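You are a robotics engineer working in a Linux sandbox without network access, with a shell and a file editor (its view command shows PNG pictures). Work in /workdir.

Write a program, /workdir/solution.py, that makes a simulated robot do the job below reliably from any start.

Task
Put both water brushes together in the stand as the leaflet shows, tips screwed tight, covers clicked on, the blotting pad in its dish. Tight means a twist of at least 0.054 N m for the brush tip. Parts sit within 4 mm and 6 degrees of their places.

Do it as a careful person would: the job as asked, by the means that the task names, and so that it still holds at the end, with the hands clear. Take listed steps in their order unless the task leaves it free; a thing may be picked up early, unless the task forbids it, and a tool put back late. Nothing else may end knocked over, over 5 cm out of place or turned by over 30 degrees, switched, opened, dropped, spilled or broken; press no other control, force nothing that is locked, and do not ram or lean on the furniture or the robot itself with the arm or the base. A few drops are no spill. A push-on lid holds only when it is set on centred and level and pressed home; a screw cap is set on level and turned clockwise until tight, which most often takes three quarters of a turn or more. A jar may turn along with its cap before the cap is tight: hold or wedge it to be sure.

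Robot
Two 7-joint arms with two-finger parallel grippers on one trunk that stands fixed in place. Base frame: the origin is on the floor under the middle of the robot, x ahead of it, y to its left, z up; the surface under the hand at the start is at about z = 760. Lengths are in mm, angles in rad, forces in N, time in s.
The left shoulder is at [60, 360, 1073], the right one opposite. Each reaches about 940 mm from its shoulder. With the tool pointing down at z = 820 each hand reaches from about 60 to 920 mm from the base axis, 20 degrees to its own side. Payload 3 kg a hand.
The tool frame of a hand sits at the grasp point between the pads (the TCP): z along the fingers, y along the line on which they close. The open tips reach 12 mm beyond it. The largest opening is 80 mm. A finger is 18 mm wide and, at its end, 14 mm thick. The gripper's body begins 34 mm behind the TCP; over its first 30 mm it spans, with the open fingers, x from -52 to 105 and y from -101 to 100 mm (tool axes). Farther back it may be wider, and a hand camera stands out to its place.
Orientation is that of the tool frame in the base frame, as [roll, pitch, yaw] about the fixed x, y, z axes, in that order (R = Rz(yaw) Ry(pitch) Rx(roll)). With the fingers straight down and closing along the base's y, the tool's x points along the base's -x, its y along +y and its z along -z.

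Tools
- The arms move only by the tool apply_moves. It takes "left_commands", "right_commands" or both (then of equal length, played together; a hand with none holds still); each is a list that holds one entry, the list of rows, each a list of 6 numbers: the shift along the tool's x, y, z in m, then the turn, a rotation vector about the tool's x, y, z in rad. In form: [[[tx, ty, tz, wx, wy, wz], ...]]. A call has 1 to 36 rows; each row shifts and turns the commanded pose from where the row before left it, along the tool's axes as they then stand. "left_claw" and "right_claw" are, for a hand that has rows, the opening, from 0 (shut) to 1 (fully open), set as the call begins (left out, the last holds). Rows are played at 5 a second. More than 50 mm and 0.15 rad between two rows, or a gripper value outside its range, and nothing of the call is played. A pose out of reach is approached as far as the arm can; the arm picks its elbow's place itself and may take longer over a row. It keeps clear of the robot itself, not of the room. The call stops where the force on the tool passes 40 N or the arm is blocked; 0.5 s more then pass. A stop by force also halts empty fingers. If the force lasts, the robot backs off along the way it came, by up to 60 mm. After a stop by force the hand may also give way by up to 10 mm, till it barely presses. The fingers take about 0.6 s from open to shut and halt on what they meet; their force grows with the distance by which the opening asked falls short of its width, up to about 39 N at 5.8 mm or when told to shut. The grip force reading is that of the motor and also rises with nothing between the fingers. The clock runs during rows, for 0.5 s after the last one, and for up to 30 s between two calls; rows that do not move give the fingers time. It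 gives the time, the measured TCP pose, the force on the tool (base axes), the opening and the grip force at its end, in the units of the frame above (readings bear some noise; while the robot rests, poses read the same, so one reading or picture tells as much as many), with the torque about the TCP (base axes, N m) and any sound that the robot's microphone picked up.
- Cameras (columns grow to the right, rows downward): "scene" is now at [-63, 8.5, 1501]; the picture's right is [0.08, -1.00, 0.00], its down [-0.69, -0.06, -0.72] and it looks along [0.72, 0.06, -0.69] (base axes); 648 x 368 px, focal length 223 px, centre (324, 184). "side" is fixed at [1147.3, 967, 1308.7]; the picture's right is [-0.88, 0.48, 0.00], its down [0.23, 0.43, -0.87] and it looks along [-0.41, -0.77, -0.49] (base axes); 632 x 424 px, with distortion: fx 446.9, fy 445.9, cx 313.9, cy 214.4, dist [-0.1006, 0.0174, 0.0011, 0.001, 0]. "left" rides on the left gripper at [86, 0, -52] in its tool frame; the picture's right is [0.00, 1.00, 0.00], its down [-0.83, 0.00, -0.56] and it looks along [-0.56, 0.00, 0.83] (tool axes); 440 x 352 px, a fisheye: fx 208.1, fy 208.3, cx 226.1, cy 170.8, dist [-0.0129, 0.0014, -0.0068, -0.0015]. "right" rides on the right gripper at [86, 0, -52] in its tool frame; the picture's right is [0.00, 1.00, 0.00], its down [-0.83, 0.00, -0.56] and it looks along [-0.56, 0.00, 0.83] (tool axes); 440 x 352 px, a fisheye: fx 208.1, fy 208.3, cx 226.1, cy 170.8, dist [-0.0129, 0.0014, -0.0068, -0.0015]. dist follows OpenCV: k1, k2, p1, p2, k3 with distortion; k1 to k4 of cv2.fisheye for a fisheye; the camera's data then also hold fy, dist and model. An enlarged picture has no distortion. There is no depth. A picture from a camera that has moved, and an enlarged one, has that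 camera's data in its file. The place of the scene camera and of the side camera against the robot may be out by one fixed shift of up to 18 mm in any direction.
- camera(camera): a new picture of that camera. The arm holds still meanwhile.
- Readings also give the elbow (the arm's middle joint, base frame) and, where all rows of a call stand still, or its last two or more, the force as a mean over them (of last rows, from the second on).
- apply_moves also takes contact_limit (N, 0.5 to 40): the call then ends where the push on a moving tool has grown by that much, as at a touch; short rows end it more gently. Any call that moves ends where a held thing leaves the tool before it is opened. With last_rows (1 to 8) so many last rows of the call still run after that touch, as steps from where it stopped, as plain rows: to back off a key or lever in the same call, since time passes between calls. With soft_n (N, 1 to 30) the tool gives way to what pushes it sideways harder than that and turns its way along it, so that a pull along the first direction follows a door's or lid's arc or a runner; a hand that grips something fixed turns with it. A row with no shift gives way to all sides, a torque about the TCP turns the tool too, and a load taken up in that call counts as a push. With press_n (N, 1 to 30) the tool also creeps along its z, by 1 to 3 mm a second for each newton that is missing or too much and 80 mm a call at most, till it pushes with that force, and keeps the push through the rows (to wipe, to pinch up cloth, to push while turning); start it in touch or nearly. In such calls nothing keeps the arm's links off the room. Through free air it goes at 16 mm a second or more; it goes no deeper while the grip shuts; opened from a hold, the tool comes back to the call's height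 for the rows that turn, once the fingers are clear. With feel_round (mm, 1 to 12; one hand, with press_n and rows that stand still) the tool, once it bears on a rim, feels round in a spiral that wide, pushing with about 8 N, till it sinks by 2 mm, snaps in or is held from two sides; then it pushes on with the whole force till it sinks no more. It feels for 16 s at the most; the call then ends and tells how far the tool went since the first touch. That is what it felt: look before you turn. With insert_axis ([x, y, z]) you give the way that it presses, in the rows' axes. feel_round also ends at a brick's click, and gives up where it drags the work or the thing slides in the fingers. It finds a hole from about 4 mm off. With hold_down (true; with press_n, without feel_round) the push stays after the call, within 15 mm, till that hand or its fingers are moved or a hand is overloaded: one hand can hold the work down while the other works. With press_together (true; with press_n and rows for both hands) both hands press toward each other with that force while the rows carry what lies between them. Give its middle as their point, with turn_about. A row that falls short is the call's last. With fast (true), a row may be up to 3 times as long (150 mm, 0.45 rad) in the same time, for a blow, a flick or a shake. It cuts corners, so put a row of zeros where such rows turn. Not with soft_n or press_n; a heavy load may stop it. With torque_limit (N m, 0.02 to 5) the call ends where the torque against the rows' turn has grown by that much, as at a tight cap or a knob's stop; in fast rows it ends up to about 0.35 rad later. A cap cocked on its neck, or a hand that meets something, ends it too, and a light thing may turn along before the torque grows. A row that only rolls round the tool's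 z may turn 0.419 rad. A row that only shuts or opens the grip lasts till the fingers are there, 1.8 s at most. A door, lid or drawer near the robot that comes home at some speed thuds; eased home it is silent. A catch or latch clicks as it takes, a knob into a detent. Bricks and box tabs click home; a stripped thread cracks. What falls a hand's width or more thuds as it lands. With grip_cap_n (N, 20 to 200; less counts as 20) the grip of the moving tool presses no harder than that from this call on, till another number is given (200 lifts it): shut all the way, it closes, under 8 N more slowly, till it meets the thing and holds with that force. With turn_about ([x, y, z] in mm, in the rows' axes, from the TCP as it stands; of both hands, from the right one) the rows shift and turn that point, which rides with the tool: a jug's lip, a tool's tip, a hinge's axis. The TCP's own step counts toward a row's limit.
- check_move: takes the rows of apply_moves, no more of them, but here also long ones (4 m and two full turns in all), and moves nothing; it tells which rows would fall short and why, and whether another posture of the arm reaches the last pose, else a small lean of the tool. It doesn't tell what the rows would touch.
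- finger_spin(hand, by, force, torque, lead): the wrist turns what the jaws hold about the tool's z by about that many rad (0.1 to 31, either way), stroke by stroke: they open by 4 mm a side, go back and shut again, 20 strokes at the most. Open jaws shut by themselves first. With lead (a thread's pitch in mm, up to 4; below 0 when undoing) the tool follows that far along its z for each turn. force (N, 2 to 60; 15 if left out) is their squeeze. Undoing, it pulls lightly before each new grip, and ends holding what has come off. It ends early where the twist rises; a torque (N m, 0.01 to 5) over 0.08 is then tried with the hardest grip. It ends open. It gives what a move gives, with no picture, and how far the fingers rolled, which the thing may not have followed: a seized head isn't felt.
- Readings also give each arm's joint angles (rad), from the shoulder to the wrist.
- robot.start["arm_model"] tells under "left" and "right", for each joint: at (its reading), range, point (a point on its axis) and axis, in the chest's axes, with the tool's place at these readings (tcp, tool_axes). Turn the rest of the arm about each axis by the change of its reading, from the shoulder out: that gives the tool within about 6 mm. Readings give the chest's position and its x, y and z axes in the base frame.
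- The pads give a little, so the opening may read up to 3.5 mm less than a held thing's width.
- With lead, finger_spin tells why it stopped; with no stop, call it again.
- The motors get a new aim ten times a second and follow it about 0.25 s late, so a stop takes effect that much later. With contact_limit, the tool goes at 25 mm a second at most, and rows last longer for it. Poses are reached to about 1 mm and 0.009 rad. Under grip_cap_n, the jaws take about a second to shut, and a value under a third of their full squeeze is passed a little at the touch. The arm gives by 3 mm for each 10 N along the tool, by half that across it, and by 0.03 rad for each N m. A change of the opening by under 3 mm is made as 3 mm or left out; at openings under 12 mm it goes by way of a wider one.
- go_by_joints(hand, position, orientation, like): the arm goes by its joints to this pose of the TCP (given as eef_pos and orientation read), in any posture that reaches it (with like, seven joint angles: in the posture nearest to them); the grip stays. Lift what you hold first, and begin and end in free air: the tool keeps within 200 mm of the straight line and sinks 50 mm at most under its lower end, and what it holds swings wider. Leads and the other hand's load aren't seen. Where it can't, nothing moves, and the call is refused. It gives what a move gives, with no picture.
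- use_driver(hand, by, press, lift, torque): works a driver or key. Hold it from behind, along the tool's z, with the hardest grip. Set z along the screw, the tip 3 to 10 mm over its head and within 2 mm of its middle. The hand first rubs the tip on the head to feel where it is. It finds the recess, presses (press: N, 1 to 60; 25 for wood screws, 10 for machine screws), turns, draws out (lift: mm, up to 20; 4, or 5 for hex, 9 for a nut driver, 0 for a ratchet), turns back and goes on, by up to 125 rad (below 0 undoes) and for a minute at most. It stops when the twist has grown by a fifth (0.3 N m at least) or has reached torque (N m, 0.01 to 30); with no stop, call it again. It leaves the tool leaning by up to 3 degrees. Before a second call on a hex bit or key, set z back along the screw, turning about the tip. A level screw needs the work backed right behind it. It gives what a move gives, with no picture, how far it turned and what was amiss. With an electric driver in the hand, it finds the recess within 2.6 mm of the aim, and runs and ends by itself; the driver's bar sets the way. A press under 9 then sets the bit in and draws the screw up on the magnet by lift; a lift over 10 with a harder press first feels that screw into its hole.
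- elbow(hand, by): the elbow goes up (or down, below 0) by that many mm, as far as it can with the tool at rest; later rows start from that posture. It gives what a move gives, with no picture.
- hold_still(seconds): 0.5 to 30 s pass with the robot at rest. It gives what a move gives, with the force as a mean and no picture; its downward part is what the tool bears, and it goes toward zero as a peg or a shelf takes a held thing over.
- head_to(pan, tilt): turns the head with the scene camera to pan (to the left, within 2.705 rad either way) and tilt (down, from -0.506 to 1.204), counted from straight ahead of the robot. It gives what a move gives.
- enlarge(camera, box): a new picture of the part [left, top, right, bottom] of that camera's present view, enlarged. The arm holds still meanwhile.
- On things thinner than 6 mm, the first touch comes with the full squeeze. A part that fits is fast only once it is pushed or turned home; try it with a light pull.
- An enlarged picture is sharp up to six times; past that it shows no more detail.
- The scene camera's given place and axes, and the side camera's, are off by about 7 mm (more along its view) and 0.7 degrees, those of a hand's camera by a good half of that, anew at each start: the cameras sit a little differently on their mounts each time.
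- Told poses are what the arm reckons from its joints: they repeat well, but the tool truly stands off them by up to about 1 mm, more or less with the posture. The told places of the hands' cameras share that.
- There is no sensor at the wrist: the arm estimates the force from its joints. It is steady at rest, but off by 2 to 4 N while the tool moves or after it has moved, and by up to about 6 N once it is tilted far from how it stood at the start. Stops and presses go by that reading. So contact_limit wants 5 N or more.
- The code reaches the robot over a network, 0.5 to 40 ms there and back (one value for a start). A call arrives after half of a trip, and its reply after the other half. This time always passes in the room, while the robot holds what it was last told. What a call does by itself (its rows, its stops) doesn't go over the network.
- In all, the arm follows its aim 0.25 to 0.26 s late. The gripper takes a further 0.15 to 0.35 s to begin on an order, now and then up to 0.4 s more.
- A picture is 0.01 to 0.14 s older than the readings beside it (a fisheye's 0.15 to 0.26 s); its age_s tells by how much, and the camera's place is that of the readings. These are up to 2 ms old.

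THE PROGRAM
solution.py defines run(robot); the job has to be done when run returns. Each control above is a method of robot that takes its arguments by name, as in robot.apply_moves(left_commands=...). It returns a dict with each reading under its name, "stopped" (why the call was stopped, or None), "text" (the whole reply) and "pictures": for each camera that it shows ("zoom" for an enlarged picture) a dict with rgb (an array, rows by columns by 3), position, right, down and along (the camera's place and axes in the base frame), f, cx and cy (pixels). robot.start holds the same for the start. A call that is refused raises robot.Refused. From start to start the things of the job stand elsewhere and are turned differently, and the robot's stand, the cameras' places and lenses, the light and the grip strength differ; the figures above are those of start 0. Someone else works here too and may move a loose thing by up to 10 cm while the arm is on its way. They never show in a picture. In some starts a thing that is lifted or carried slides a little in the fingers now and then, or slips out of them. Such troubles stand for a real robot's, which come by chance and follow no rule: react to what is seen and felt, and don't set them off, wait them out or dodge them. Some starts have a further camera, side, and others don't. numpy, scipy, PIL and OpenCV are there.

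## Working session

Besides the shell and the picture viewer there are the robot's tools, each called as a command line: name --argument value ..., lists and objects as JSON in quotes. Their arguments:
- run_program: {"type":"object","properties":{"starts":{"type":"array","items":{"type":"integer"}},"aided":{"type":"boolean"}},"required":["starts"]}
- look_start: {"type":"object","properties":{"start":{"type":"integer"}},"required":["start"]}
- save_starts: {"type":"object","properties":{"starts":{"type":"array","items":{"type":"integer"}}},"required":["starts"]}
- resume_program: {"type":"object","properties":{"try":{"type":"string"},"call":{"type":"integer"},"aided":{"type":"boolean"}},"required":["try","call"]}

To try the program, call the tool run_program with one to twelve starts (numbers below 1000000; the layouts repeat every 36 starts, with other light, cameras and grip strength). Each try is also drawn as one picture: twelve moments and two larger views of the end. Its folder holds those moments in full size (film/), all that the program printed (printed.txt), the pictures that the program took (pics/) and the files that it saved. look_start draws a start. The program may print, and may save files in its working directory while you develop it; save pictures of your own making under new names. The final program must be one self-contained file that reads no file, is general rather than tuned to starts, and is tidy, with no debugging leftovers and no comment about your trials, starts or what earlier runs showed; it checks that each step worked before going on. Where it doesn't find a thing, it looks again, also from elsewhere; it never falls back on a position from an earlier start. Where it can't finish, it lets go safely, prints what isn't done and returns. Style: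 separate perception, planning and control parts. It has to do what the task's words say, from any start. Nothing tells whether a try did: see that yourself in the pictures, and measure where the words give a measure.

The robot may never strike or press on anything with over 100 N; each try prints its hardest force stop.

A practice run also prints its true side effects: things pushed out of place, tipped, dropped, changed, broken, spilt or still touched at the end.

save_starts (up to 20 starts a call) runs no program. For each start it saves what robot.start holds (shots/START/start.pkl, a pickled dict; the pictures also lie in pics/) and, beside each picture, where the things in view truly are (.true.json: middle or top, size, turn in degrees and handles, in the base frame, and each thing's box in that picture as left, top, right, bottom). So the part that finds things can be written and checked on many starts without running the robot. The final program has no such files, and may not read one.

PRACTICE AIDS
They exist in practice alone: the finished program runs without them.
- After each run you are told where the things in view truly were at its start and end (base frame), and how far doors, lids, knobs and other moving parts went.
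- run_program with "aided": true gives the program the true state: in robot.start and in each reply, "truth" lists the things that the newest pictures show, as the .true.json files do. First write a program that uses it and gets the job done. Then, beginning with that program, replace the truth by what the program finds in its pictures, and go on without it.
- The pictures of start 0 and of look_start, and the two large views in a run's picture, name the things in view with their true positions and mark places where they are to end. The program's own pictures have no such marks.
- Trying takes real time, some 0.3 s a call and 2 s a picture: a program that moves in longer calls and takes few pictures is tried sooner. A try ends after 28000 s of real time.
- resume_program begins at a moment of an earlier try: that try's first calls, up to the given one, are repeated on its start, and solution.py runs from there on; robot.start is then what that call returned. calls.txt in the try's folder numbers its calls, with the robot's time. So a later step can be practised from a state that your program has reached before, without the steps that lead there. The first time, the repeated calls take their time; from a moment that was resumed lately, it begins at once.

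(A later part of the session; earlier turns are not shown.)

```bash
cd /workdir && cat dev/src/c_*.py
```

```text
# ======================================================================================
# Perception
# ======================================================================================

def camera_pose(picture):
    rotation = np.column_stack([picture['right'], picture['down'], picture['along']])
    return pose(picture['position'], Rotation.from_matrix(rotation).as_matrix())


class View:
    """An undistorted picture with the place of its camera."""

    def __init__(self, picture, correction=np.eye(4), balance=None, screens=()):
        self.rgb = picture['rgb'].astype(np.float32) * (1.0 if balance is None else balance)
        self.frame = camera_pose(picture) @ correction
        self.focal, self.centre = picture['f'], np.array([picture['cx'], picture['cy']]) - 0.5
        self.size = np.array(self.rgb.shape[1::-1])
        self.screens = list(screens)

    @property
    def eye(self):
        return self.frame[:3, 3]

    def project(self, points, frame=None):
        frame = self.frame if frame is None else frame
        local = (points - frame[:3, 3]) @ frame[:3, :3]
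        return self.centre + self.focal * local[..., :2] / np.maximum(local[..., 2:], 1.0)

    def rays(self, pixels):
        local = np.concatenate([(pixels - self.centre) / self.focal, np.ones_like(pixels[..., :1])], axis=-1)
        return unit(local @ self.frame[:3, :3].T)

    def shows(self, points, boxes=()):
        """Which points lie in the picture and behind neither the hand nor one of the boxes."""
        pixels = self.project(points)
        shown = ((pixels > 2) & (pixels < self.size - 3)).all(axis=-1)
        for box in [*self.screens, *boxes]:
            shown &= ~box.hides(self.eye, points)
        return shown

    def sample(self, image, points):
        """The values of an image of this view at points in space; zero outside it."""
        pixels = self.project(points).astype(np.float32)
        if pixels.ndim == 2:
            return cv2.remap(image, pixels[None], None, cv2.INTER_LINEAR)[0]
        return cv2.remap(image, pixels, None, cv2.INTER_LINEAR)


def plane_grid(frame, low, high, step):
    """Points on a frame's xy plane; rows run along x."""
    x, y = np.meshgrid(*(np.arange(a, b + step / 2, step) for a, b in zip(low, high)), indexing='ij')
    return transform(frame, np.stack([x, y, np.zeros_like(x)], axis=-1))


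def stand_pattern(step):
    """The stand's top from above: white, with dark holes and a coloured label before each."""
    points = plane_grid(np.eye(4), (-32, -46), (32, 48), step)
    x, y = points[..., 0], points[..., 1]
    pattern = np.full(points.shape, 200, np.float32)
    for colour, middle in HOLES.items():
        pattern[(np.abs(x) < HOLE_HALF[0]) & (np.abs(y - middle) < HOLE_HALF[1])] = 90
        label = (np.abs(x + 15.8) < 3) & (np.abs(y - middle) < 10)
        pattern[label] = (45, 95, 180) if colour == 'blue' else (205, 120, 45)
    return cv2.GaussianBlur(pattern, (0, 0), 1.2 / step)


def spot_stand(view, around, reach):
    """The best match for the stand's top within reach of a pose: its score and pose."""
    step = 2.0 if reach > 100 else 1.0
    pattern = stand_pattern(step)
    best = (-1.0, around)
    for angle in np.arange(-30, 31, 3) * DEG:
        frame = around @ pose(rotation=turn(Z * angle))
        grid = plane_grid(frame, (-reach - 32, -reach - 46), (reach + 32, reach + 48), step)
        scores = cv2.matchTemplate(view.sample(view.rgb, grid), pattern, cv2.TM_CCOEFF_NORMED)
        row, column = np.unravel_index(np.nan_to_num(scores).argmax(), scores.shape)
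        if scores[row, column] > best[0]:
            best = (float(scores[row, column]), frame @ pose((row * step - reach, column * step - reach, 0)))
    return best


def find_edges(image, pixels, normals, reach, falling):
    """Looks along the normals for edges; gives their places and which were found.

    With falling, the image is a single channel that has to fall along the normal.
    """
    spacing = 0.25
    offsets = np.arange(-reach - 1, reach + 1.01, spacing)
    lines = pixels[:, None] + normals[:, None] * offsets[None, :, None]
    channels = [map_coordinates(channel, [lines[..., 1], lines[..., 0]], order=3, mode='nearest', prefilter=False)
                for channel in cv2.split(image)]
    slopes = np.gradient(channels, spacing, axis=2)
    strength = -slopes[0] if falling else np.sqrt((slopes ** 2).mean(axis=0))
    peaks = np.zeros_like(strength)
    inner = strength[:, 1:-1]
    peaks[:, 1:-1] = inner * ((inner >= strength[:, :-2]) & (inner > strength[:, 2:]))
    best = (peaks * np.exp(-0.5 * (offsets / (0.8 * reach)) ** 2)).argmax(axis=1).clip(1, len(offsets) - 2)
    before, peak, after = (strength[np.arange(len(best)), best + k] for k in (-1, 0, 1))
    fraction = np.clip(0.5 * (before - after) / np.minimum(before - 2 * peak + after, -1e-6), -1, 1)
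    found = peaks[np.arange(len(best)), best] > 2.5
    return pixels + normals * (offsets[best] + spacing * fraction)[:, None], found


@dataclass
class Fit:
    frame: np.ndarray
    support: float
    correction: np.ndarray = None
    cover: float = 0.0


def fit_edges(views, outline, guess, spread, reaches, pivot=np.zeros(3), mount_spread=np.zeros(6), falling=False):
    """Moves a thing, and maybe the camera on its mount, until its outline lies on edges in the views.

    outline(view, frame) gives points in the thing's frame and their normals in the picture.
    The spreads say how far each of the six freedoms may be off; zero fixes it.
    """
    spreads = np.concatenate([spread, mount_spread])
    free = spreads > 0

    def unpack(values):
        steps = np.zeros(12)
        steps[free] = values * spreads[free]
        return nudged(guess, steps[:6], pivot), nudged(np.eye(4), steps[6:])

    def misses(values, matches):
        frame, correction = unpack(values)
        return np.concatenate([((view.project(transform(frame, points), view.frame @ correction) - edges)
                                * normals).sum(axis=1) for view, points, normals, edges in matches])

    images = [view.rgb.min(axis=2) if falling else view.rgb for view in views]
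    values, support = np.zeros(free.sum()), 0.0
    for reach in reaches:
        frame, correction = unpack(values)
        matches, total = [], 0
        for view, image in zip(views, images):
            points, normals = outline(view, frame)
            if len(points):
                pixels = view.project(transform(frame, points), view.frame @ correction)
                edges, found = find_edges(image, pixels, normals, reach, falling)
                matches.append((view, points[found], normals[found], edges[found]))
                total += len(points)
        if sum(len(match[1]) for match in matches) < 12:
            return Fit(guess, 0.0, np.eye(4))
        scale = max(0.5, reach / 5)

        def residuals(trial):
            relative = misses(trial, matches) / scale
            return np.concatenate([0.5 * np.sign(relative) * np.sqrt(np.log1p(relative ** 2)), trial])

        values = least_squares(residuals, values, max_nfev=25).x
        support = (np.abs(misses(values, matches)) < 1.3).sum() / total
    frame, correction = unpack(values)
    return Fit(frame, support, correction)


def fit_stand(views, guess, boxes=(), spread=(3, 3, 1, 0, 0, 0.03), reaches=(8, 5, 3, 2), **options):
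    points, outward = stand_outline()

    def outline(view, frame):
        placed = transform(frame, points)
        pixels = view.project(placed)
        along = unit(view.project(transform(frame, points + np.cross(outward, Z))) - pixels)
        normals = along[:, ::-1] * (1, -1)
        normals *= np.sign(((view.project(transform(frame, points + outward)) - pixels) * normals).sum(axis=1))[:, None]
        shown = view.shows(placed + Z * 0.5, [*boxes, stand_boxes(frame)[0]])
        return points[shown], normals[shown]

    return fit_edges(views, outline, guess, np.array(spread, float), reaches, falling=True, **options)


def calibrate(views, guess):
    """Finds the stand, and how a hand's camera truly sits, from views of it from several sides."""
    spotted = [spot_stand(view, guess, 40) for view in views]
    views = [view for view, (score, _) in zip(views, spotted) if score > 0.6]
    frames = [frame for score, frame in spotted if score > 0.6]
    if len(views) < 3:
        return Fit(guess, 0.0)
    inside = plane_grid(np.eye(4), (-20, -35), (20, 35), 10).reshape(-1, 3)
    heading = np.median([heading_of(frame[:3, 0]) for frame in frames])
    guess = pose(np.mean([frame[:3, 3] for frame in frames], axis=0), turn(Z * heading))
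    mount_spread = np.array([5, 5, 5, 0.01, 0.01, 0.01])

    def misses(values):
        frame, correction = nudged(guess, [*values[:2], 0, 0, 0, 0]), nudged(np.eye(4), values[2:] * mount_spread)
        return np.concatenate([*((view.project(transform(frame, inside), view.frame @ correction)
                                  - view.project(transform(seen, inside))).ravel() / 20
                                 for view, seen in zip(views, frames)), values[2:]])

    values = least_squares(misses, np.zeros(8)).x
    rough = nudged(np.eye(4), values[2:] * mount_spread)
    for view in views:
        view.frame = view.frame @ rough
    fit = fit_stand(views, nudged(guess, [*values[:2], 0, 0, 0, 0]), spread=(5, 5, 0.15, 0, 0, 0.05),
                    reaches=(10, 7, 5, 3, 2), mount_spread=mount_spread)
    for view in views:
        view.frame = view.frame @ fit.correction
    return Fit(fit.frame, fit.support, rough @ fit.correction)


def white_balance(views, stand):
    """The gains that make the stand's top grey."""
    patch = plane_grid(stand, (12, -42), (30, 45), 3).reshape(-1, 3)
    whites = [np.median(view.sample(view.rgb, patch[view.shows(patch)]), axis=0)
              for view in views if view.shows(patch).any()]
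    white = np.median([colour / colour.mean() for colour in whites], axis=0)
    return (1 / white).astype(np.float32)


def colour_evidence(view, colour):
    """From 1 where a pixel surely has the colour to -1 where it surely has not."""
    smooth = cv2.GaussianBlur(view.rgb, (0, 0), 0.8)
    red, green, blue = cv2.split(np.log(smooth + 4))
    reddish, yellowish = red - green, green - blue
    tests = {'orange': [(reddish - 0.25 * yellowish - 0.165) / 0.03, (yellowish - 0.35 * reddish) / 0.05],
             'blue': [(-reddish - 0.2) / 0.06, (-yellowish - 0.17) / 0.05],
             'magenta': [(reddish - 0.4) / 0.1, (0.05 - yellowish) / 0.06]}[colour]
    return np.clip(np.minimum.reduce([*tests, (smooth.max(axis=2) - 18) / 8]), -1, 1)


def paper_evidence(view):
    """1 on white paper, -1 on wood, 0 elsewhere."""
    hue, saturation, value = cv2.split(cv2.cvtColor(cv2.GaussianBlur(view.rgb, (0, 0), 1), cv2.COLOR_RGB2HSV))
    paper = (saturation < 0.14) & (value > 0.5 * np.percentile(value, 90))
    wood = (saturation > 0.24) & (hue > 15) & (hue < 55)
    return paper.astype(np.float32) - wood


def fill_hull(canvas, pixels, value=1):
    hull = cv2.convexHull(np.round(pixels * 16).astype(np.int32))
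    cv2.fillConvexPoly(canvas, hull, value, cv2.LINE_8, 4)


def nearest_last(shape, eye):
    """The pieces of a shape in the order in which they cover each other, for an eye in its frame."""
    def depth(piece):
        heights = piece[0][:, 2]
        return abs(np.clip(eye[2], heights.min(), heights.max()) - eye[2])

    return sorted(shape.pieces, key=depth, reverse=True)


def lying(shape, middle, heading):
    """The pose of a part that lies on a level surface, its middle over a point of that surface."""
    if shape is PAD:
        return pose(middle, turn(Z * heading))
    droop, height = {'barrel': (0, 6.5), 'tip': (10 * DEG, 5.7), 'cover': (0, 7.5)}[shape.name]
    rotation = axes(level(heading) * math.cos(droop) - Z * math.sin(droop), Z)
    return pose(middle + Z * height, rotation) @ pose(-shape.middle)


def evidence_without(view, colour, others, ceiling):
    """Colour evidence that is at most the ceiling where other parts of that colour are."""
    evidence = colour_evidence(view, colour)
    taken = np.zeros(evidence.shape, np.uint8)
    for other in others:
        if other.colour == colour and (transform(inverse(view.frame), other.extent(0))[:, 2] > 5).all():
            for vertices, _ in other.shape.pieces:
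                grown = vertices + 1.2 * unit(vertices - vertices.mean(axis=0))
                fill_hull(taken, view.project(transform(other.frame, grown)))
    evidence[taken > 0] = np.minimum(evidence[taken > 0], ceiling)
    return evidence


def spotting_template(shape, heading, ray, reach):
    """Weights that reward colour on a lying part and punish it beside the part, in steps of 1 mm."""
    frame = lying(shape, np.zeros(3), heading)
    inside = np.zeros((2 * reach + 1, 2 * reach + 1), np.uint8)
    for vertices, material in nearest_last(shape, transform(inverse(frame), -ray)):
        points = transform(frame, vertices)
        shadow = points[:, :2] - points[:, 2:] * ray[:2] / ray[2]
        fill_hull(inside, shadow[:, ::-1] + reach, int(material == 'colour'))
    inside = cv2.erode(inside, np.ones((2, 2), np.uint8))
    ring = cv2.dilate(inside, np.ones((9, 9), np.uint8)) - cv2.dilate(inside, np.ones((3, 3), np.uint8))
    return (inside / inside.sum() - 0.8 * ring / ring.sum()).astype(np.float32) / 1.8


def spot_part(view, part, surface, low, high, others, boxes):
    """Places on a surface where the part may lie, best first, each with a score of up to 1."""
    shape = part.shape
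    grid = plane_grid(surface, low, high, 1.0)
    evidence = view.sample(evidence_without(view, part.colour, others, -0.5) + 1, grid) - 1
    coloured = evidence > -0.5
    evidence[coloured] = np.where(view.shows(grid[coloured] + Z, boxes), evidence[coloured], -0.5)
    count, _, blobs, _ = cv2.connectedComponentsWithStats(
        cv2.morphologyEx((evidence > 0).astype(np.uint8), cv2.MORPH_CLOSE, np.ones((5, 5), np.uint8)))
    reach = int(0.5 * shape.length) + 36
    evidence = cv2.copyMakeBorder(evidence, *[reach + 20] * 4, cv2.BORDER_CONSTANT, value=-1)
    found = []
    for left, top, width, height, area in blobs[1:count]:
        if not 120 < area < 7000:
            continue
        window = evidence[top:top + height + 2 * reach + 40, left:left + width + 2 * reach + 40]
        ray = (grid[top + height // 2, left + width // 2] - view.eye) @ surface[:3, :3]
        trials = []
        for heading in np.arange(0, 90 if shape is PAD else 360, 7.5) * DEG:
            scores = cv2.matchTemplate(window, spotting_template(shape, heading, ray, reach), cv2.TM_CCORR)
            row, column = np.unravel_index(scores.argmax(), scores.shape)
            middle = np.array([low[0] + top + row - 20, low[1] + left + column - 20, 0.0])
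            trials.append((float(scores[row, column]), surface @ lying(shape, middle, heading)))
        found.append(max(trials, key=lambda entry: entry[0]))
    return sorted(found, key=lambda entry: -entry[0])


def spot_parts(view, parts, surface, low, high, known, boxes):
    """Where several parts lie, as far as the view shows them; the clearest are settled first."""
    found, known = {}, list(known)
    for colour in {part.colour: None for part in parts}:
        wanted = [part for part in parts if part.colour == colour]
        while wanted:
            best = [(*spot, part) for part in wanted
                    for spot in spot_part(view, part, surface, low, high, known, boxes)[:1]]
            score, frame, part = max(best, key=lambda entry: entry[0] + entry[2].shape.length / 600, default=(0, 0, 0))
            if score < 0.5:
                break
            found[part] = frame
            known.append(Part(part.shape, colour, frame))
            wanted.remove(part)
    return found


def search(score, spread, rounds=7, tries=120):
    """The step within about the spread that scores best, by ever narrower random trials."""
    random = np.random.default_rng(0)
    best, width = np.zeros(len(spread)), np.array(spread, float)
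    middle = best
    for _ in range(rounds):
        steps = np.vstack([best, middle + width * random.standard_normal((tries, len(spread)))])
        order = np.argsort([-score(step) for step in steps])
        elite = steps[order[:tries // 8]]
        best, middle, width = elite[0], elite[:tries // 16].mean(axis=0), 0.75 * elite.std(axis=0) + 0.3 * width
    return best


class Silhouette:
    """Scores poses of a shape by how well its coloured pieces cover the evidence of a view."""

    def __init__(self, view, shape, evidence, guess, slack, boxes=()):
        self.view = view
        vertices = shape.vertices()
        pixels = view.project(transform(guess, corners(vertices.min(axis=0) - slack, vertices.max(axis=0) + slack)))
        self.low = np.clip(pixels.min(axis=0), 0, view.size - 8).astype(int)
        high = np.clip(pixels.max(axis=0), self.low + 8, view.size).astype(int)
        crop = evidence[self.low[1]:high[1], self.low[0]:high[0]]
        self.scale = min(1.0, 150 / max(crop.shape))
        self.evidence = cv2.resize(crop, None, fx=self.scale, fy=self.scale, interpolation=cv2.INTER_AREA)
        rows, columns = np.indices(self.evidence.shape)
        rays = view.rays((np.stack([columns, rows], axis=-1) + 0.5) / self.scale - 0.5 + self.low)
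        nearest = np.linalg.norm(transform(guess, vertices) - view.eye, axis=1).min()
        self.evidence[~view.shows(view.eye + rays * nearest, boxes)] = 0
        self.coloured = np.maximum(self.evidence, 0)
        self.pieces = nearest_last(shape, transform(inverse(guess), view.eye))
        self.area = max(1, np.count_nonzero(self.draw(guess) == 1))

    def draw(self, frame):
        """1 on the coloured pieces and 2 on the others."""
        canvas = np.zeros(self.evidence.shape, np.uint8)
        eye = inverse(frame) @ self.view.frame
        for vertices, material in self.pieces:
            pixels = (self.view.project(vertices, eye) + 0.5 - self.low) * self.scale - 0.5
            fill_hull(canvas, pixels, 1 if material == 'colour' else 2)
        return canvas

    def score(self, frame):
        canvas = self.draw(frame)
        return (self.evidence[canvas == 1].sum() - self.coloured[canvas == 2].sum()) / self.area

    def cover(self, frame):
        """The share of the coloured pieces, as far as they are in sight, that shows the colour."""
        inside = self.evidence[self.draw(frame) == 1]
        return np.count_nonzero(inside > 0) / max(np.count_nonzero(inside), 0.25 * self.area)


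def shape_outline(shape, boxes):
    """An outline function for fit_edges: where a shape's pieces stand out from what is behind them."""
    def outline(view, frame):
        pieces = nearest_last(shape, transform(inverse(frame), view.eye))
        pixels = [view.project(transform(frame, vertices)) for vertices, _ in pieces]
        loops = [cv2.convexHull(points.astype(np.float32), returnPoints=False)[:, 0] for points in pixels]
        all_points, all_normals = [], []
        for k, ((vertices, material), loop) in enumerate(zip(pieces, loops)):
            following = np.roll(loop, -1)
            sides = pixels[k][following] - pixels[k][loop]
            lengths = np.linalg.norm(sides, axis=1) + 1e-9
            ends = np.cumsum(lengths)
            marks = np.arange(2, ends[-1], max(4, ends[-1] / 150))
            side = np.searchsorted(ends, marks)
            share = (1 - (ends[side] - marks) / lengths[side])[:, None]
            points = (1 - share) * vertices[loop[side]] + share * vertices[following[side]]
            normals = sides[side][:, ::-1] * (1, -1) / lengths[side, None]
            beside = view.project(transform(frame, points)) + 1.5 * normals
            keep = view.shows(transform(frame, points), boxes)
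            for j, (_, other_material) in enumerate(pieces):
                if j > k or (j < k and other_material == material):
                    hull = pixels[j][loops[j]].astype(np.float32)
                    keep &= np.array([cv2.pointPolygonTest(hull, tuple(p), False) < 0 for p in beside.tolist()], bool)
            all_points.append(points[keep])
            all_normals.append(normals[keep])
        return np.vstack(all_points), np.vstack(all_normals)

    return outline


class Contour:
    """Scores poses of a shape by how well its outline runs along edges in a view."""

    def __init__(self, view, shape, frame, boxes, blur):
        self.view = view
        self.points, normals = shape_outline(shape, boxes)(view, frame)
        self.sectors = np.round(np.arctan2(normals[:, 1], normals[:, 0]) / math.pi * 8).astype(int) % 8
        smooth = cv2.GaussianBlur(np.sqrt(np.maximum(view.rgb, 0)), (0, 0), 1.0)
        across, down = (cv2.Sobel(smooth, -1, k, 1 - k, scale=1 / 8) for k in (1, 0))
        self.nearness = []
        for angle in np.arange(8) * math.pi / 8:
            along = np.linalg.norm(across * math.cos(angle) + down * math.sin(angle), axis=2)
            aside = np.linalg.norm(down * math.cos(angle) - across * math.sin(angle), axis=2)
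            strength = np.clip((along - 1.5 * aside - 0.1) / 0.5, 0, 1)
            self.nearness.append(cv2.GaussianBlur(strength, (0, 0), blur) * max(1, blur / 1.5))
        self.nearness = np.minimum(self.nearness, 1)

    def score(self, frame):
        if not len(self.points):
            return 0.0
        columns, rows = np.clip(np.round(self.view.project(transform(frame, self.points))), 0, self.view.size - 1).astype(int).T
        return self.nearness[self.sectors, rows, columns].mean()


def fit_part(views, part, guess, spread, others=(), boxes=(), pivot=None):
    """The pose of a part near a guess, first roughly by its colour and outline and then exactly by its edges."""
    shape, spread = part.shape, np.array(spread, float)
    pivot = shape.middle if pivot is None else pivot
    slack = 2.5 * spread[:3].max() + 4
    scale = np.mean([view.focal / np.linalg.norm(view.eye - transform(guess, pivot)) for view in views])
    silhouettes = [Silhouette(view, shape, evidence_without(view, part.colour, others, 0), guess, slack, boxes)
                   for view in views]
    contours = [Contour(view, shape, guess, boxes, max(1.5, 0.45 * scale)) for view in views]

    def score(step):
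        frame = nudged(guess, step, pivot)
        unlikely = ((step / np.maximum(spread, 1e-9)) ** 2).sum()
        return (sum(silhouette.score(frame) for silhouette in silhouettes)
                + EDGE_WEIGHT * sum(contour.score(frame) for contour in contours)) / len(views) - 0.003 * unlikely

    rough = nudged(guess, search(score, spread), pivot)
    reaches = [max(2.0, mm * scale) for mm in (1.2, 0.8, 0.5, 0.3)]
    fit = fit_edges(views, shape_outline(shape, boxes), rough, spread, reaches, pivot)
    fit.cover = np.mean([silhouette.cover(fit.frame) for silhouette in silhouettes])
    return fit


EDGE_WEIGHT = 1.5


def bore_darkness(views, frame):
    """How much darker the middle of a round part's foot is than its rim, in the views that face it."""
    darkness = []
    for view in views:
        if -frame[:3, 2] @ unit(view.eye - frame[:3, 3]) > 0.2:
            brightness = view.rgb.max(axis=2)
            bore, rim = (np.median(view.sample(brightness, transform(frame, section(radius, radius, 0))))
                         for radius in (3.0, 6.5))
            darkness.append(1 - bore / max(rim, 1))
    return max(darkness, default=0.0)


def crossing(eyes, points):
    """The point nearest to the rays from some eyes through some points; near the points if that is vague."""
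    normal, target = 0.002 * np.eye(3), 0.002 * np.mean(points, axis=0)
    for eye, point in zip(eyes, points):
        across = np.eye(3) - np.outer(unit(point - eye), unit(point - eye))
        normal, target = normal + across, target + across @ eye
    return np.linalg.solve(normal, target)


def measure_lying(views, part, others, boxes):
    """The pose of a loose part from close views, or None if it is not in them."""
    shape = part.shape
    surface = pose(part.hub - Z * transform(lying(shape, np.zeros(3), 0), shape.hub)[2])
    spots = [(view, *spot) for view in views
             for spot in spot_part(view, part, surface, (-75, -75), (75, 75), others, boxes)[:1] if spot[0] > 0.4]
    if not spots:
        return None
    hub = crossing([view.eye for view, _, _ in spots], [transform(frame, shape.hub) for _, _, frame in spots])
    heading = heading_of(max(spots, key=lambda spot: spot[1])[2][:3, 0 if shape is PAD else 2])
    spread = (2.5, 2.5, 2.5, 0.12, 0.12, 0 if shape.round else 0.08)
    trials = []
    for flip in (0,) if shape is PAD else (0, math.pi):
        guess = lying(shape, np.zeros(3), heading + flip)
        fit = fit_part(views, part, shifted(guess, hub - transform(guess, shape.hub)), spread, others, boxes, shape.hub)
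        trials.append((fit.support + fit.cover + (bore_darkness(views, fit.frame) if shape is COVER else 0), fit))
    fit = max(trials, key=lambda trial: trial[0])[1]
    return fit.frame if fit.cover > 0.72 and fit.support > 0.3 else None


def fit_leaflet(view, board):
    """The near right corner of the leaflet, which stands to the left of the board."""
    slant = LEAFLET_HEIGHT / math.cos(LEAFLET_LEAN)
    sheet = corners((0, 0, 0), (0, LEAFLET_WIDTH, slant)) @ turn(Y * LEAFLET_LEAN).T
    foot = corners((0, 0, 0), (LEAFLET_DEPTH, LEAFLET_WIDTH, 0))
    shape = Shape('leaflet', [(sheet, 'colour'), (foot, 'colour')], [], LEAFLET_HEIGHT)
    guess = board @ pose((-135, 260, -STAND_TO_TABLE))
    silhouette = Silhouette(view, shape, paper_evidence(view), guess, 80)
    step = search(lambda trial: silhouette.score(nudged(guess, trial)), (25, 30, 0, 0, 0, 0.07), rounds=9)
    return nudged(guess, step)
```

```bash
cd /workdir && cat dev/src/d_*.py dev/src/e_*.py
```

```text
# ======================================================================================
# Planning
# ======================================================================================

class Chain:
    """The kinematics of one arm, for many postures at once."""

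    JOINT_MARGIN = 0.08
    LEAST_ELBOW_BEND = 0.6

    def __init__(self, model, chest):
        self.reference, self.limits = np.array(model['at']), np.array(model['range'])
        self.points = transform(chest, model['point'])
        self.axes = unit(model['axis']) @ chest[:3, :3].T
        tool_axes = Rotation.from_matrix(np.array(model['tool_axes']).T).as_matrix()
        self.tool = chest @ pose(model['tcp'], tool_axes)
        self.cross = np.array([np.cross(np.eye(3), axis) for axis in self.axes])
        self.shoulder = self.points[0]

    def forward(self, joints):
        """The tool poses, and a point on and the axis of each joint."""
        change = np.atleast_2d(joints) - self.reference
        count = len(change)
        rotation, shift = np.tile(np.eye(3), (count, 1, 1)), np.zeros((count, 3))
        points, directions = np.empty((count, 7, 3)), np.empty((count, 7, 3))
        sine, versine = np.sin(change)[..., None, None], 1 - np.cos(change)[..., None, None]
        for k, cross in enumerate(self.cross):
            points[:, k], directions[:, k] = rotation @ self.points[k] + shift, rotation @ self.axes[k]
            rotation = rotation @ (np.eye(3) + sine[:, k] * cross + versine[:, k] * (cross @ cross))
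            shift = points[:, k] - rotation @ self.points[k]
        link = np.tile(np.eye(4), (count, 1, 1))
        link[:, :3, :3], link[:, :3, 3] = rotation, shift
        return link @ self.tool, points, directions

    def solve(self, goal, seeds, steps=40):
        """Postures for a tool pose, one from each seed, and which of them reach it."""
        low, high = self.limits[:, 0] + self.JOINT_MARGIN, self.limits[:, 1] - self.JOINT_MARGIN
        low[3] = self.LEAST_ELBOW_BEND
        joints = np.clip(np.atleast_2d(seeds), low, high)
        for _ in range(steps):
            tool, points, directions = self.forward(joints)
            error = np.hstack([(goal[:3, 3] - tool[:, :3, 3]) / 300,
                               turn_vector(goal[:3, :3] @ tool[:, :3, :3].transpose(0, 2, 1))])
            size = np.linalg.norm(error, axis=1)
            if size.max() < 1e-3:
                break
            columns = np.concatenate([np.cross(directions, tool[:, None, :3, 3] - points) / 300, directions], axis=2)
            damping = (1e-4 + 0.02 * size ** 2)[:, None, None] * np.eye(6)
            for _ in range(2):
                normal = columns.transpose(0, 2, 1) @ columns + damping
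                step = (columns @ np.linalg.solve(normal, error[..., None]))[..., 0]
                columns[((joints <= low) & (step < 0)) | ((joints >= high) & (step > 0))] = 0
            step *= 0.5 / np.maximum(0.5, np.abs(step).max(axis=1, keepdims=True))
            joints = np.clip(joints + step, low, high)
        return joints, size < 2e-3

    def strain(self, joints):
        """How awkward postures are: near the joints' ends, stretched, or with the elbow low."""
        room = np.minimum(joints - self.limits[:, 0], self.limits[:, 1] - joints)
        elbow = self.forward(joints)[1][:, 3]
        return (12 * np.maximum(0, 0.45 - room) ** 2 / 0.45).sum(axis=1) + \
            4 * np.maximum(0, 0.8 - joints[:, 3]) + np.maximum(0, 1200 - elbow[:, 2]) / 70

    def spheres(self, joints):
        """Balls round the links of one posture: their middles and radii."""
        tool, points, directions = (values[0] for values in self.forward(joints))
        elbow, wrist, flange = points[3], points[5], points[6]
        balls = [(self.shoulder + share * (elbow - self.shoulder), 75) for share in (0.5, 1)]
        balls += [(elbow + share * (wrist - elbow), 72) for share in (0.25, 0.5, 0.75)]
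        balls += [(wrist + directions[5] * side, 58) for side in (-72, 0, 72)]
        balls += [(transform(tool, (0, 0, depth)), 52) for depth in (-135, -175, -215, -250)]
        balls += [(transform(tool, (0, side, -133)), 28) for side in (-66, 66)]
        middles, radii = zip(*balls)
        return np.array(middles), np.array(radii)


class Planner:
    """Finds postures and ways for one arm among boxes."""

    HAND_MARGIN = 3.0
    JOINT_WEIGHTS = np.array([1, 1, 1, 0.8, 0.5, 0.5, 0.25])

    def __init__(self, chain):
        self.chain = chain
        self.rest = np.array([-0.45, -0.35, 0.0, 2.2, 0.0, 1.0, -0.8])
        self.ready = np.array([0.35, -0.1, 0.0, 2.05, 0.0, 1.15, -0.8])
        random = np.random.default_rng(0)
        spread = np.array([0.4, 0.3, 0.7, 0.4, 1.5, 0.8, 1.7])
        self.seeds = np.array([0.5, 0.5, 0.0, 1.6, 0.0, 1.1, -0.8]) + spread * random.uniform(-1.3, 1.3, (22, 7))

    @staticmethod
    def gap(points, boxes, radii=0.0):
        """The least distance from points, or from balls round them, to boxes."""
        middle = points.mean(axis=0)
        extent = np.linalg.norm(points - middle, axis=1).max() + np.max(radii)
        near = [box for box in boxes if box.distance(middle) < extent + 40]
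        return min([40.0] + [(box.distance(points) - radii).min() for box in near])

    def hand_gap(self, tool, opening, boxes):
        return min(self.gap(transform(tool, finger_points(opening)), boxes),
                   self.gap(transform(tool, HAND_POINTS), boxes) - self.HAND_MARGIN)

    def arm_gap(self, joints, boxes):
        middles, radii = self.chain.spheres(joints)
        return self.gap(middles, boxes, radii)

    def postures(self, goal, boxes, current):
        """The clear postures for a tool pose, best first, each with its cost."""
        if np.linalg.norm(transform(goal, (0, 0, -207)) - self.chain.shoulder) > 812:
            return []
        joints, reached = self.chain.solve(goal, np.vstack([current, self.seeds]))
        joints = joints[reached]
        if not len(joints):
            return []
        costs = self.chain.strain(joints) + 0.5 * np.abs(joints - current) @ self.JOINT_WEIGHTS
        found = []
        for k in np.argsort(costs):
            if len(found) < 5 and all(np.abs(joints[k] - other).max() > 0.25 for _, other in found):
                gap = self.arm_gap(joints[k], boxes)
                if gap > 0:
                    found.append((costs[k] + max(0, 25 - gap) / 15, joints[k]))
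        return sorted(found, key=lambda entry: entry[0])

    def follow(self, joints, goals, boxes):
        """The posture after straight moves through poses, or None if the arm cannot make them."""
        for goal in goals:
            start = self.chain.forward(joints)[0][0]
            distance, angle = difference(start, goal)
            count = max(1, math.ceil(max(distance / 45, angle / 0.3)))
            for k in range(1, count + 1):
                (following,), (reached,) = self.chain.solve(between(start, goal, k / count), joints, 15)
                if not reached or np.abs(following - joints).max() > 0.7 or self.arm_gap(following, boxes) < 0:
                    return None
                joints = following
        return joints

    def entry(self, stations, boxes, current):
        """The postures at the first of some poses from which straight moves lead through the rest."""
        return [(cost + self.chain.strain(last[None])[0], joints)
                for cost, joints in self.postures(stations[0], boxes, current)[:3]
                if (last := self.follow(joints, stations[1:], boxes)) is not None]

    def swing_is_clear(self, start, end, opening, load, boxes):
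        """Whether an even move of all joints stays near the straight line and clear of the boxes."""
        travel = np.abs(end - start).max()
        shares = np.linspace(0, 1, 6 + int(travel * 9))
        path = start + shares[:, None] * (end - start)
        tools = self.chain.forward(path)[0]
        places = tools[:, :3, 3]
        line = places[0] + shares[:, None] * (places[-1] - places[0])
        if np.linalg.norm(places - line, axis=1).max() > 170 or places[:, 2].min() < line[:, 2].min() - 35:
            return False

        def gap(k):
            carried = 40.0 if load is None else self.gap(transform(tools[k], load), boxes)
            return min(self.hand_gap(tools[k], opening, boxes), self.arm_gap(path[k], boxes), carried)

        margins = np.minimum(min(0, gap(0)) + 60 * travel * shares, min(0, gap(-1)) + 60 * travel * (1 - shares))
        return all(gap(k) >= min(20, margins[k]) for k in range(1, len(shares) - 1))

    def steps(self, stops):
        """Postures along a route, so close together near the bench that the arm has to keep to it."""
        for start, end in zip(stops, stops[1:]):
            path = np.linspace(start, end, 61)
            hands = np.array([transform(tool, HAND_CORNERS) for tool in self.chain.forward(path)[0]])
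            stride = np.interp(hands[1:, :, 2].min(axis=1) - TABLE_HEIGHT, (200, 330), (1.0, 2.2))
            shifts = np.linalg.norm(np.diff(hands, axis=0), axis=2).max(axis=1)
            progress = np.cumsum([0, *(np.maximum(shifts / 130, np.abs(end - start).max() / 60 / 0.36) / stride)])
            marks = np.linspace(0, progress[-1], max(1, math.ceil(progress[-1])) + 1)[1:-1]
            yield from (start + share * (end - start) for share in np.interp(marks, progress, np.linspace(0, 1, 61)))
            yield end

    def route(self, start, end, opening, load, boxes, direct=True):
        """The postures to swing through from start to end, or None; unless direct, by way of another."""
        def raised(joints, heights):
            tool = self.chain.forward(joints)[0][0]
            for height in heights:
                inward = unit((self.chain.shoulder - tool[:3, 3]) * (1, 1, 0))
                (above,), (reached,) = self.chain.solve(shifted(tool, (Z + 0.2 * inward) * height), joints)
                if reached:
                    yield above

        def clear(first, second):
            key = first.tobytes() + second.tobytes()
            if key not in checked:
                checked[key] = self.swing_is_clear(first, second, opening, load, boxes)
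            return checked[key]

        checked = {}
        if direct and clear(start, end):
            return [end]
        ups, downs = list(raised(start, (70, 150, 260))), list(raised(end, (70, 150, 260)))
        middles = list(raised((start + end) / 2, (0, 80, 180))) + [self.ready]
        ways = [[via] for trio in itertools.zip_longest(ups, downs, middles) for via in trio if via is not None]
        ways += [[up, down] for up in ups for down in downs]
        ways += [[up, middle, down] for middle in middles for up in ups for down in downs]
        for way in ways:
            stops = [start, *way, end]
            if all(clear(first, second) for first, second in zip(stops, stops[1:])):
                return stops[1:]
        return None


def viewing_poses(mount, target, direction, distance):
    """Tool poses from which the hand's camera sees a target along a direction, clear of the fingers."""
    ray = unit((0, -math.tan(12 * DEG), 1))
    in_camera = axes(ray, X)
    for roll in np.arange(0, 360, 30) * DEG:
        rotation = axes(direction, X + 0.01 * Y) @ turn(Z * roll) @ in_camera.T
        yield pose(target - unit(direction) * distance, rotation) @ inverse(mount)


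@dataclass
class Grasp:
    """A way to take a part: its pose in the tool frame, and the openings before and on it."""
    offset: np.ndarray
    opening: float
    width: float
    cost: float
    for_seating: bool = True


def upright_frame(part):
    """A rod's pose, turned about its axis so that x points up; for a barrel, as nearly as its sides allow."""
    frame = part.frame
    if part.shape.round:
        return pose(frame[:3, 3], axes(frame[:3, 2], Z))
    return max((frame @ pose(rotation=turn(Z * k * math.pi / 2)) for k in range(4)), key=lambda turned: turned[2, 0])


def rod_grasps(part, for_seating):
    """Grasps across a lying rod, each as a list of the same grasp from deep to shallow.

    For seating, the camera is on the side of the rod's top and the hand leans that way, so that it
    points a little down when the rod stands. Any other grasp will do to shift the rod.
    """
    frame = upright_frame(part)
    stations = {'barrel': (50, 44, 56), 'tip': (10, 8, 13), 'cover': (26, 31, 21, 36)}[part.kind]
    narrow = part.kind == 'barrel' and abs(frame[:3, 0] @ part.frame[:3, 0]) < 0.5
    width = {'barrel': 13 if narrow else 17, 'tip': 16, 'cover': 15}[part.kind]
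    if for_seating:
        choices = itertools.product((14, 7, 21, 0, 28, -7), (0, -8, 8), (0, -18, 18), (0,))
    else:
        choices = itertools.product((10, 0, -12, 22, -24, 34, -36), (0, -8, 8), (0, -18, 18, -36, 36), (0, 180))
    for (lean, roll, skew, flip), station, room in itertools.product(choices, stations, (5.0, 2.5)):
        if skew and station != stations[0]:
            continue
        rotation = turn(X * skew * DEG) @ turn(Z * roll * DEG) @ turn(Y * -lean * DEG) @ axes(-X, Z) @ turn(Z * flip * DEG)
        opening = width / math.cos(skew * DEG) + 18 * abs(math.tan(skew * DEG)) + 2 * room
        cost = abs(lean - 12) / 12 + abs(roll) / 8 + abs(skew) / 9 + abs(station - stations[0]) / 8 + (5 - room) / 2.5
        depths = (2, 4, 5.5, 7, 8.3, 9.5)
        tools = [frame @ pose(Z * station - rotation[:, 2] * depth, rotation) for depth in depths]
        yield [Grasp(inverse(tool) @ part.frame, opening, width, cost + max(0, depth - 5.5) ** 2 / 5, for_seating)
               for tool, depth in zip(tools, depths)]


def end_grasps(part):
    """Grasps of a lying cover by its two ends, to shift it."""
    frame = upright_frame(part)
    for lean, flip, aside in itertools.product((0, -15, 15, -30, 30, -42, 42), (-90, 90), (0, -4, 4)):
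        rotation = turn(Z * lean * DEG) @ axes(-X, Z) @ turn(Z * flip * DEG)
        tools = [frame @ pose(part.shape.middle + Y * aside - rotation[:, 2] * depth, rotation) for depth in (4, 6, 8)]
        yield [Grasp(inverse(tool) @ part.frame, part.shape.length + 8, part.shape.length,
                     3 + abs(lean) / 15 + abs(aside) / 4 + k, False) for k, tool in enumerate(tools)]


def pad_grasps(for_seating):
    """Grasps of the pad by two sides that leave the fingers above the dish's rim."""
    for symmetry, lean, room in itertools.product(symmetries(PAD), (0, -12, 12, -25, 25, -45, 45), (7.0, 3.0)):
        rotation = turn(Y * lean * DEG) @ axes(-Z, X)
        lowest = FINGER_REACH * math.cos(lean * DEG) + 9 * abs(math.sin(lean * DEG))
        place = Z * (12.5 + lowest) - X * rotation[0, 2] * 6
        yield [Grasp(inverse(symmetry @ pose(place, rotation)), 40 + 2 * room, 40, abs(lean) / 12 + (7 - room) / 3, for_seating)]


def clear_grasps(part, boxes, for_seating):
    """The grasps of a part in which the hand touches nothing else, best first."""
    if part.shape is PAD:
        families = pad_grasps(for_seating)
    else:
        families = rod_grasps(part, for_seating)
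        if part.shape is COVER and not for_seating:
            families = itertools.chain(families, end_grasps(part))
    near = [box for box in boxes if box.distance(part.hub) < 180]
    found = []
    for family in families:
        for grasp in family:
            tool = part.frame @ inverse(grasp.offset)
            gap = min(Planner.gap(transform(tool, finger_points(opening)), near) for opening in (grasp.opening, grasp.width))
            if gap > 0.7 and tool[2, 2] < -0.6:
                hand_gap = Planner.gap(transform(tool, HAND_POINTS), near)
                if hand_gap > Planner.HAND_MARGIN:
                    grasp.cost += max(0, 1.5 - gap) + max(0, 10 - hand_gap) / 4
                    found.append(grasp)
                    break
    return sorted(found, key=lambda grasp: grasp.cost)


def centred(offset, shape, width):
    """A part's pose in the tool frame once the fingers have squared it up between them."""
    axis = offset[:3, 2]
    if shape is PAD or width == shape.length:
        normal = max((sign * column for column in offset[:3, :3].T for sign in (-1, 1)), key=lambda v: v[1])
        pivot, correction = transform(offset, shape.middle), np.cross(normal, Y)
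    else:
        pivot = offset[:3, 3] - axis * (axis @ offset[:3, 3])
        correction = np.cross(axis, unit(axis * (1, 0, 1)))
    angle = math.asin(min(1.0, np.linalg.norm(correction)))
    squared = nudged(np.eye(4), [0, -pivot[1], 0, *(correction / np.sinc(angle / math.pi))], pivot)
    return squared @ offset


def nearest_twin(frame, reference, shape):
    """Of the poses that look the same as a pose, the one nearest to a reference."""
    if shape.round:
        return pose(frame[:3, 3], axes(frame[:3, 2], reference[:3, 0]))
    return min((frame @ symmetry for symmetry in symmetries(shape)), key=lambda twin: difference(twin, reference)[1])


# How far above its seat a part first meets something.
ENTRY = {'pad': 10.0, 'barrel': SEAT_DEPTH, 'tip': 4.5, 'cover': 40.0}


def seating_stations(tool, part):
    """Tool poses for a look at the seat, for a look at the part above it, and for the seat itself."""
    if part.shape is PAD:
        away = -30 * unit(tool[:3, 0] * (1, 1, 0))
    else:
        back = -unit(tool[:3, 2] * (1, 1, 0))
        away = 90 * back + 36 * np.sign(HOLES[part.colour]) * np.cross(back, Z)
    entry = ENTRY[part.kind]
    return [shifted(tool, Z * (entry + 38) + away), shifted(tool, Z * (entry + 22)), tool]


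def seatings(planner, part, offset, width, stand, boxes, current):
    """The ways to bring a held part into its seat, best first: cost, symmetry and first posture."""
    options = []
    for symmetry in symmetries(part.shape):
        tool = seat_of(part, stand) @ symmetry @ inverse(offset)
        astray = 0 if part.shape is PAD else angle_between(tool[:3, 2] * (1, 1, 0), stand[:3, 0])
        if astray < 100 * DEG and tool[2, 2] < 0.2:
            gap = planner.hand_gap(tool, width + 10, boxes)
            if gap > 0.5:
                options.append((3 * astray + max(0, 4 - gap) / 3, symmetry, tool))
    found = []
    for cost, symmetry, tool in sorted(options, key=lambda option: option[0])[:4]:
        found += [(cost + effort, symmetry, joints)
                  for effort, joints in planner.entry(seating_stations(tool, part), boxes, current)]
    return sorted(found, key=lambda option: option[0])


def resting_places(part, board, boxes):
    """Free poses on the board before the stand in which to lay a part, best first."""
    laid = Part(part.shape, part.colour, lying(part.shape, np.zeros(3), 0))
    usual = next(pad_grasps(True) if part.shape is PAD else rod_grasps(laid, True))[0].offset
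    tall = [box for box in boxes if box.frame[2, 3] > board[2, 3] - STAND_TO_BOARD]
    places = []
    for x, y, heading in itertools.product((-88, -72, -102), range(-135, 90, 15), range(0, 360, 30)):
        frame = board @ lying(part.shape, np.array([x, y, -STAND_TO_BOARD]), heading * DEG)
        vertices = transform(frame, part.shape.vertices()[::4])
        gap = Planner.gap(vertices, tall)
        if gap > 8 and transform(inverse(board), vertices)[:, 0].min() > -124:
            away = abs(math.remainder(heading * DEG - math.pi, 2 * math.pi))
            tool = frame @ inverse(usual)
            cramped = Planner.gap(transform(tool, HAND_POINTS), tall) < 8
            places.append((1.5 * away + max(0, 30 - gap) / 6 + abs(frame[1, 3]) / 80 + abs(x + 88) / 30 + 10 * cramped, frame))
    return [frame for _, frame in sorted(places, key=lambda place: place[0])]


# ======================================================================================
# Control
# ======================================================================================

class Link:
    """Calls the robot and keeps its newest readings."""

    def __init__(self, robot):
        self.robot, self.readings = robot, dict(robot.start)

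    def call(self, name, **arguments):
        try:
            reply = getattr(self.robot, name)(**arguments)
        except self.robot.Refused as refusal:
            raise Trouble(f'{name} was refused: {refusal}') from refusal
        self.readings.update(reply)
        return reply

    def enlarge(self, camera, pixels, limits):
        """A picture of the part of a camera's view that holds these pixels."""
        middle = (pixels.min(axis=0) + pixels.max(axis=0)) / 2
        half = min(max(18, np.ptp(pixels, axis=0).max() / 2), min(limits) / 2)
        middle = np.clip(middle, half, np.array(limits) - half)
        box = [int(round(value)) for value in (*(middle - half), *(middle + half))]
        return self.call('enlarge', camera=camera, box=box)['pictures']['zoom']


class Arm:
    """One arm with its gripper and camera."""

    MAX_ROWS = 36
    REST_ROW = [0.0] * 6

    def __init__(self, link, side):
        start = link.robot.start
        self.link, self.side = link, side
        chest = pose(start['chest position'], np.array(start['chest axes']).T)
        self.planner = Planner(Chain(start['arm_model'][side], chest))
        self.lens = start['pictures'][side]
        self.aim = self.tool
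        self.told_mount = inverse(self.tool) @ camera_pose(self.lens)
        self.correction = np.eye(4)
        self.balance = None

    def reading(self, name):
        return np.array(self.link.readings[f'{self.side}_{name}'], float)

    @property
    def tool(self):
        return pose(self.reading('eef_pos'), Rotation.from_euler('xyz', self.reading('orientation')).as_matrix())

    @property
    def joints(self):
        return self.reading('joint angles')

    @property
    def opening(self):
        return float(self.reading('gripper_width'))

    @property
    def mount(self):
        return self.told_mount @ self.correction

    def boxes(self):
        """The links and the hand, for the other arm to keep clear of."""
        links = [Box(pose(middle), np.full(3, radius), radius) for middle, radius in zip(*self.planner.chain.spheres(self.joints))]
        return links + hand_boxes(self.tool, self.opening) + [Box.spanning(self.tool, (-52, -18, -80), (106, 18, -37))]

    def play(self, rows, **options):
        for first in range(0, len(rows), self.MAX_ROWS):
            options[f'{self.side}_commands'] = [rows[first:first + self.MAX_ROWS]]
            reply = self.link.call('apply_moves', **options)
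            if reply['stopped']:
                break
        return reply

    def rows_to(self, goal, step):
        distance, angle = difference(self.aim, goal)
        count = max(1, math.ceil(max(distance / step, angle / 0.12)))
        stations = [between(self.aim, goal, k / count) for k in range(count + 1)]
        steps = [inverse(first) @ second for first, second in zip(stations, stations[1:])]
        return [[*(step[:3, 3] / 1000).tolist(), *turn_vector(step[:3, :3]).tolist()] for step in steps]

    def move(self, goal, step=25):
        """A straight move through free air."""
        reply = self.play(self.rows_to(goal, step) + [self.REST_ROW] * 2)
        self.aim = goal
        if reply['stopped']:
            self.aim = self.tool
            raise Trouble(f'the {self.side} arm was stopped: {reply["stopped"]}')

    def settle(self, goal, tolerance=0.35, step=25):
        """A straight move, corrected until the readings agree with the goal."""
        self.move(goal, step)
        for _ in range(3):
            distance, angle = difference(self.tool, goal)
            if distance < tolerance and angle < tolerance / 70:
                break
            self.aim = self.tool
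            self.move(goal, step)

    def touch(self, goal, force=7.0, step=2.0):
        """Moves gently towards a goal; tells whether something was met on the way."""
        reply = self.play(self.rows_to(goal, step), contact_limit=force)
        self.aim = self.tool if reply['stopped'] else goal
        return bool(reply['stopped'])

    def press(self, force):
        """Pushes straight down with a force; tells whether a snap was heard."""
        reply = self.play([self.REST_ROW] * 10, press_n=force, insert_axis=(-self.tool[2, :3]).tolist())
        self.aim = self.tool
        return 'snap' in reply['text'] or 'click' in reply['text']

    def grip(self, opening, **options):
        options[f'{self.side}_claw'] = opening / FULL_OPENING
        self.play([self.REST_ROW] * 6, **options)

    def swing(self, joints, goal=None):
        """Goes to a posture by the joints; tells whether the robot took the order."""
        if goal is None:
            goal = self.planner.chain.forward(joints)[0][0]
        try:
            reply = self.link.call('go_by_joints', hand=self.side, position=goal[:3, 3].tolist(), like=joints.tolist(),
                                   orientation=Rotation.from_matrix(goal[:3, :3]).as_euler('xyz').tolist())
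        except Trouble:
            return False
        self.aim = goal
        if reply['stopped']:
            self.aim = self.tool
            raise Trouble(f'the {self.side} arm was stopped: {reply["stopped"]}')
        return True

    def spin(self, angle, **options):
        """Screws what the fingers hold; gives how far they rolled and whether the twist stopped them."""
        reply = self.link.call('finger_spin', hand=self.side, by=angle, **options)
        self.aim = self.tool
        lines = [line for line in reply['text'].splitlines() if line.startswith('fingers rolled')]
        rolled = abs(float(lines[0].split(':')[1].split()[0])) if lines else 0.0
        return rolled, 'twist' in (reply['stopped'] or '')

    def look(self, points):
        """An enlarged picture that holds these points."""
        self.link.call('hold_still', seconds=0.5)
        local = transform(inverse(self.tool @ self.mount), points)
        radius = np.maximum(np.linalg.norm(local[:, :2], axis=1, keepdims=True), 1e-9)
        pixels = local[:, :2] / radius * np.arctan2(radius, local[:, 2:]) * self.lens['f']
        height, width = self.lens['rgb'].shape[:2]
        picture = self.link.enlarge(self.side, pixels + (self.lens['cx'], self.lens['cy']), (width, height))
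        return View(picture, self.correction, self.balance, hand_boxes(self.tool, self.opening))
```

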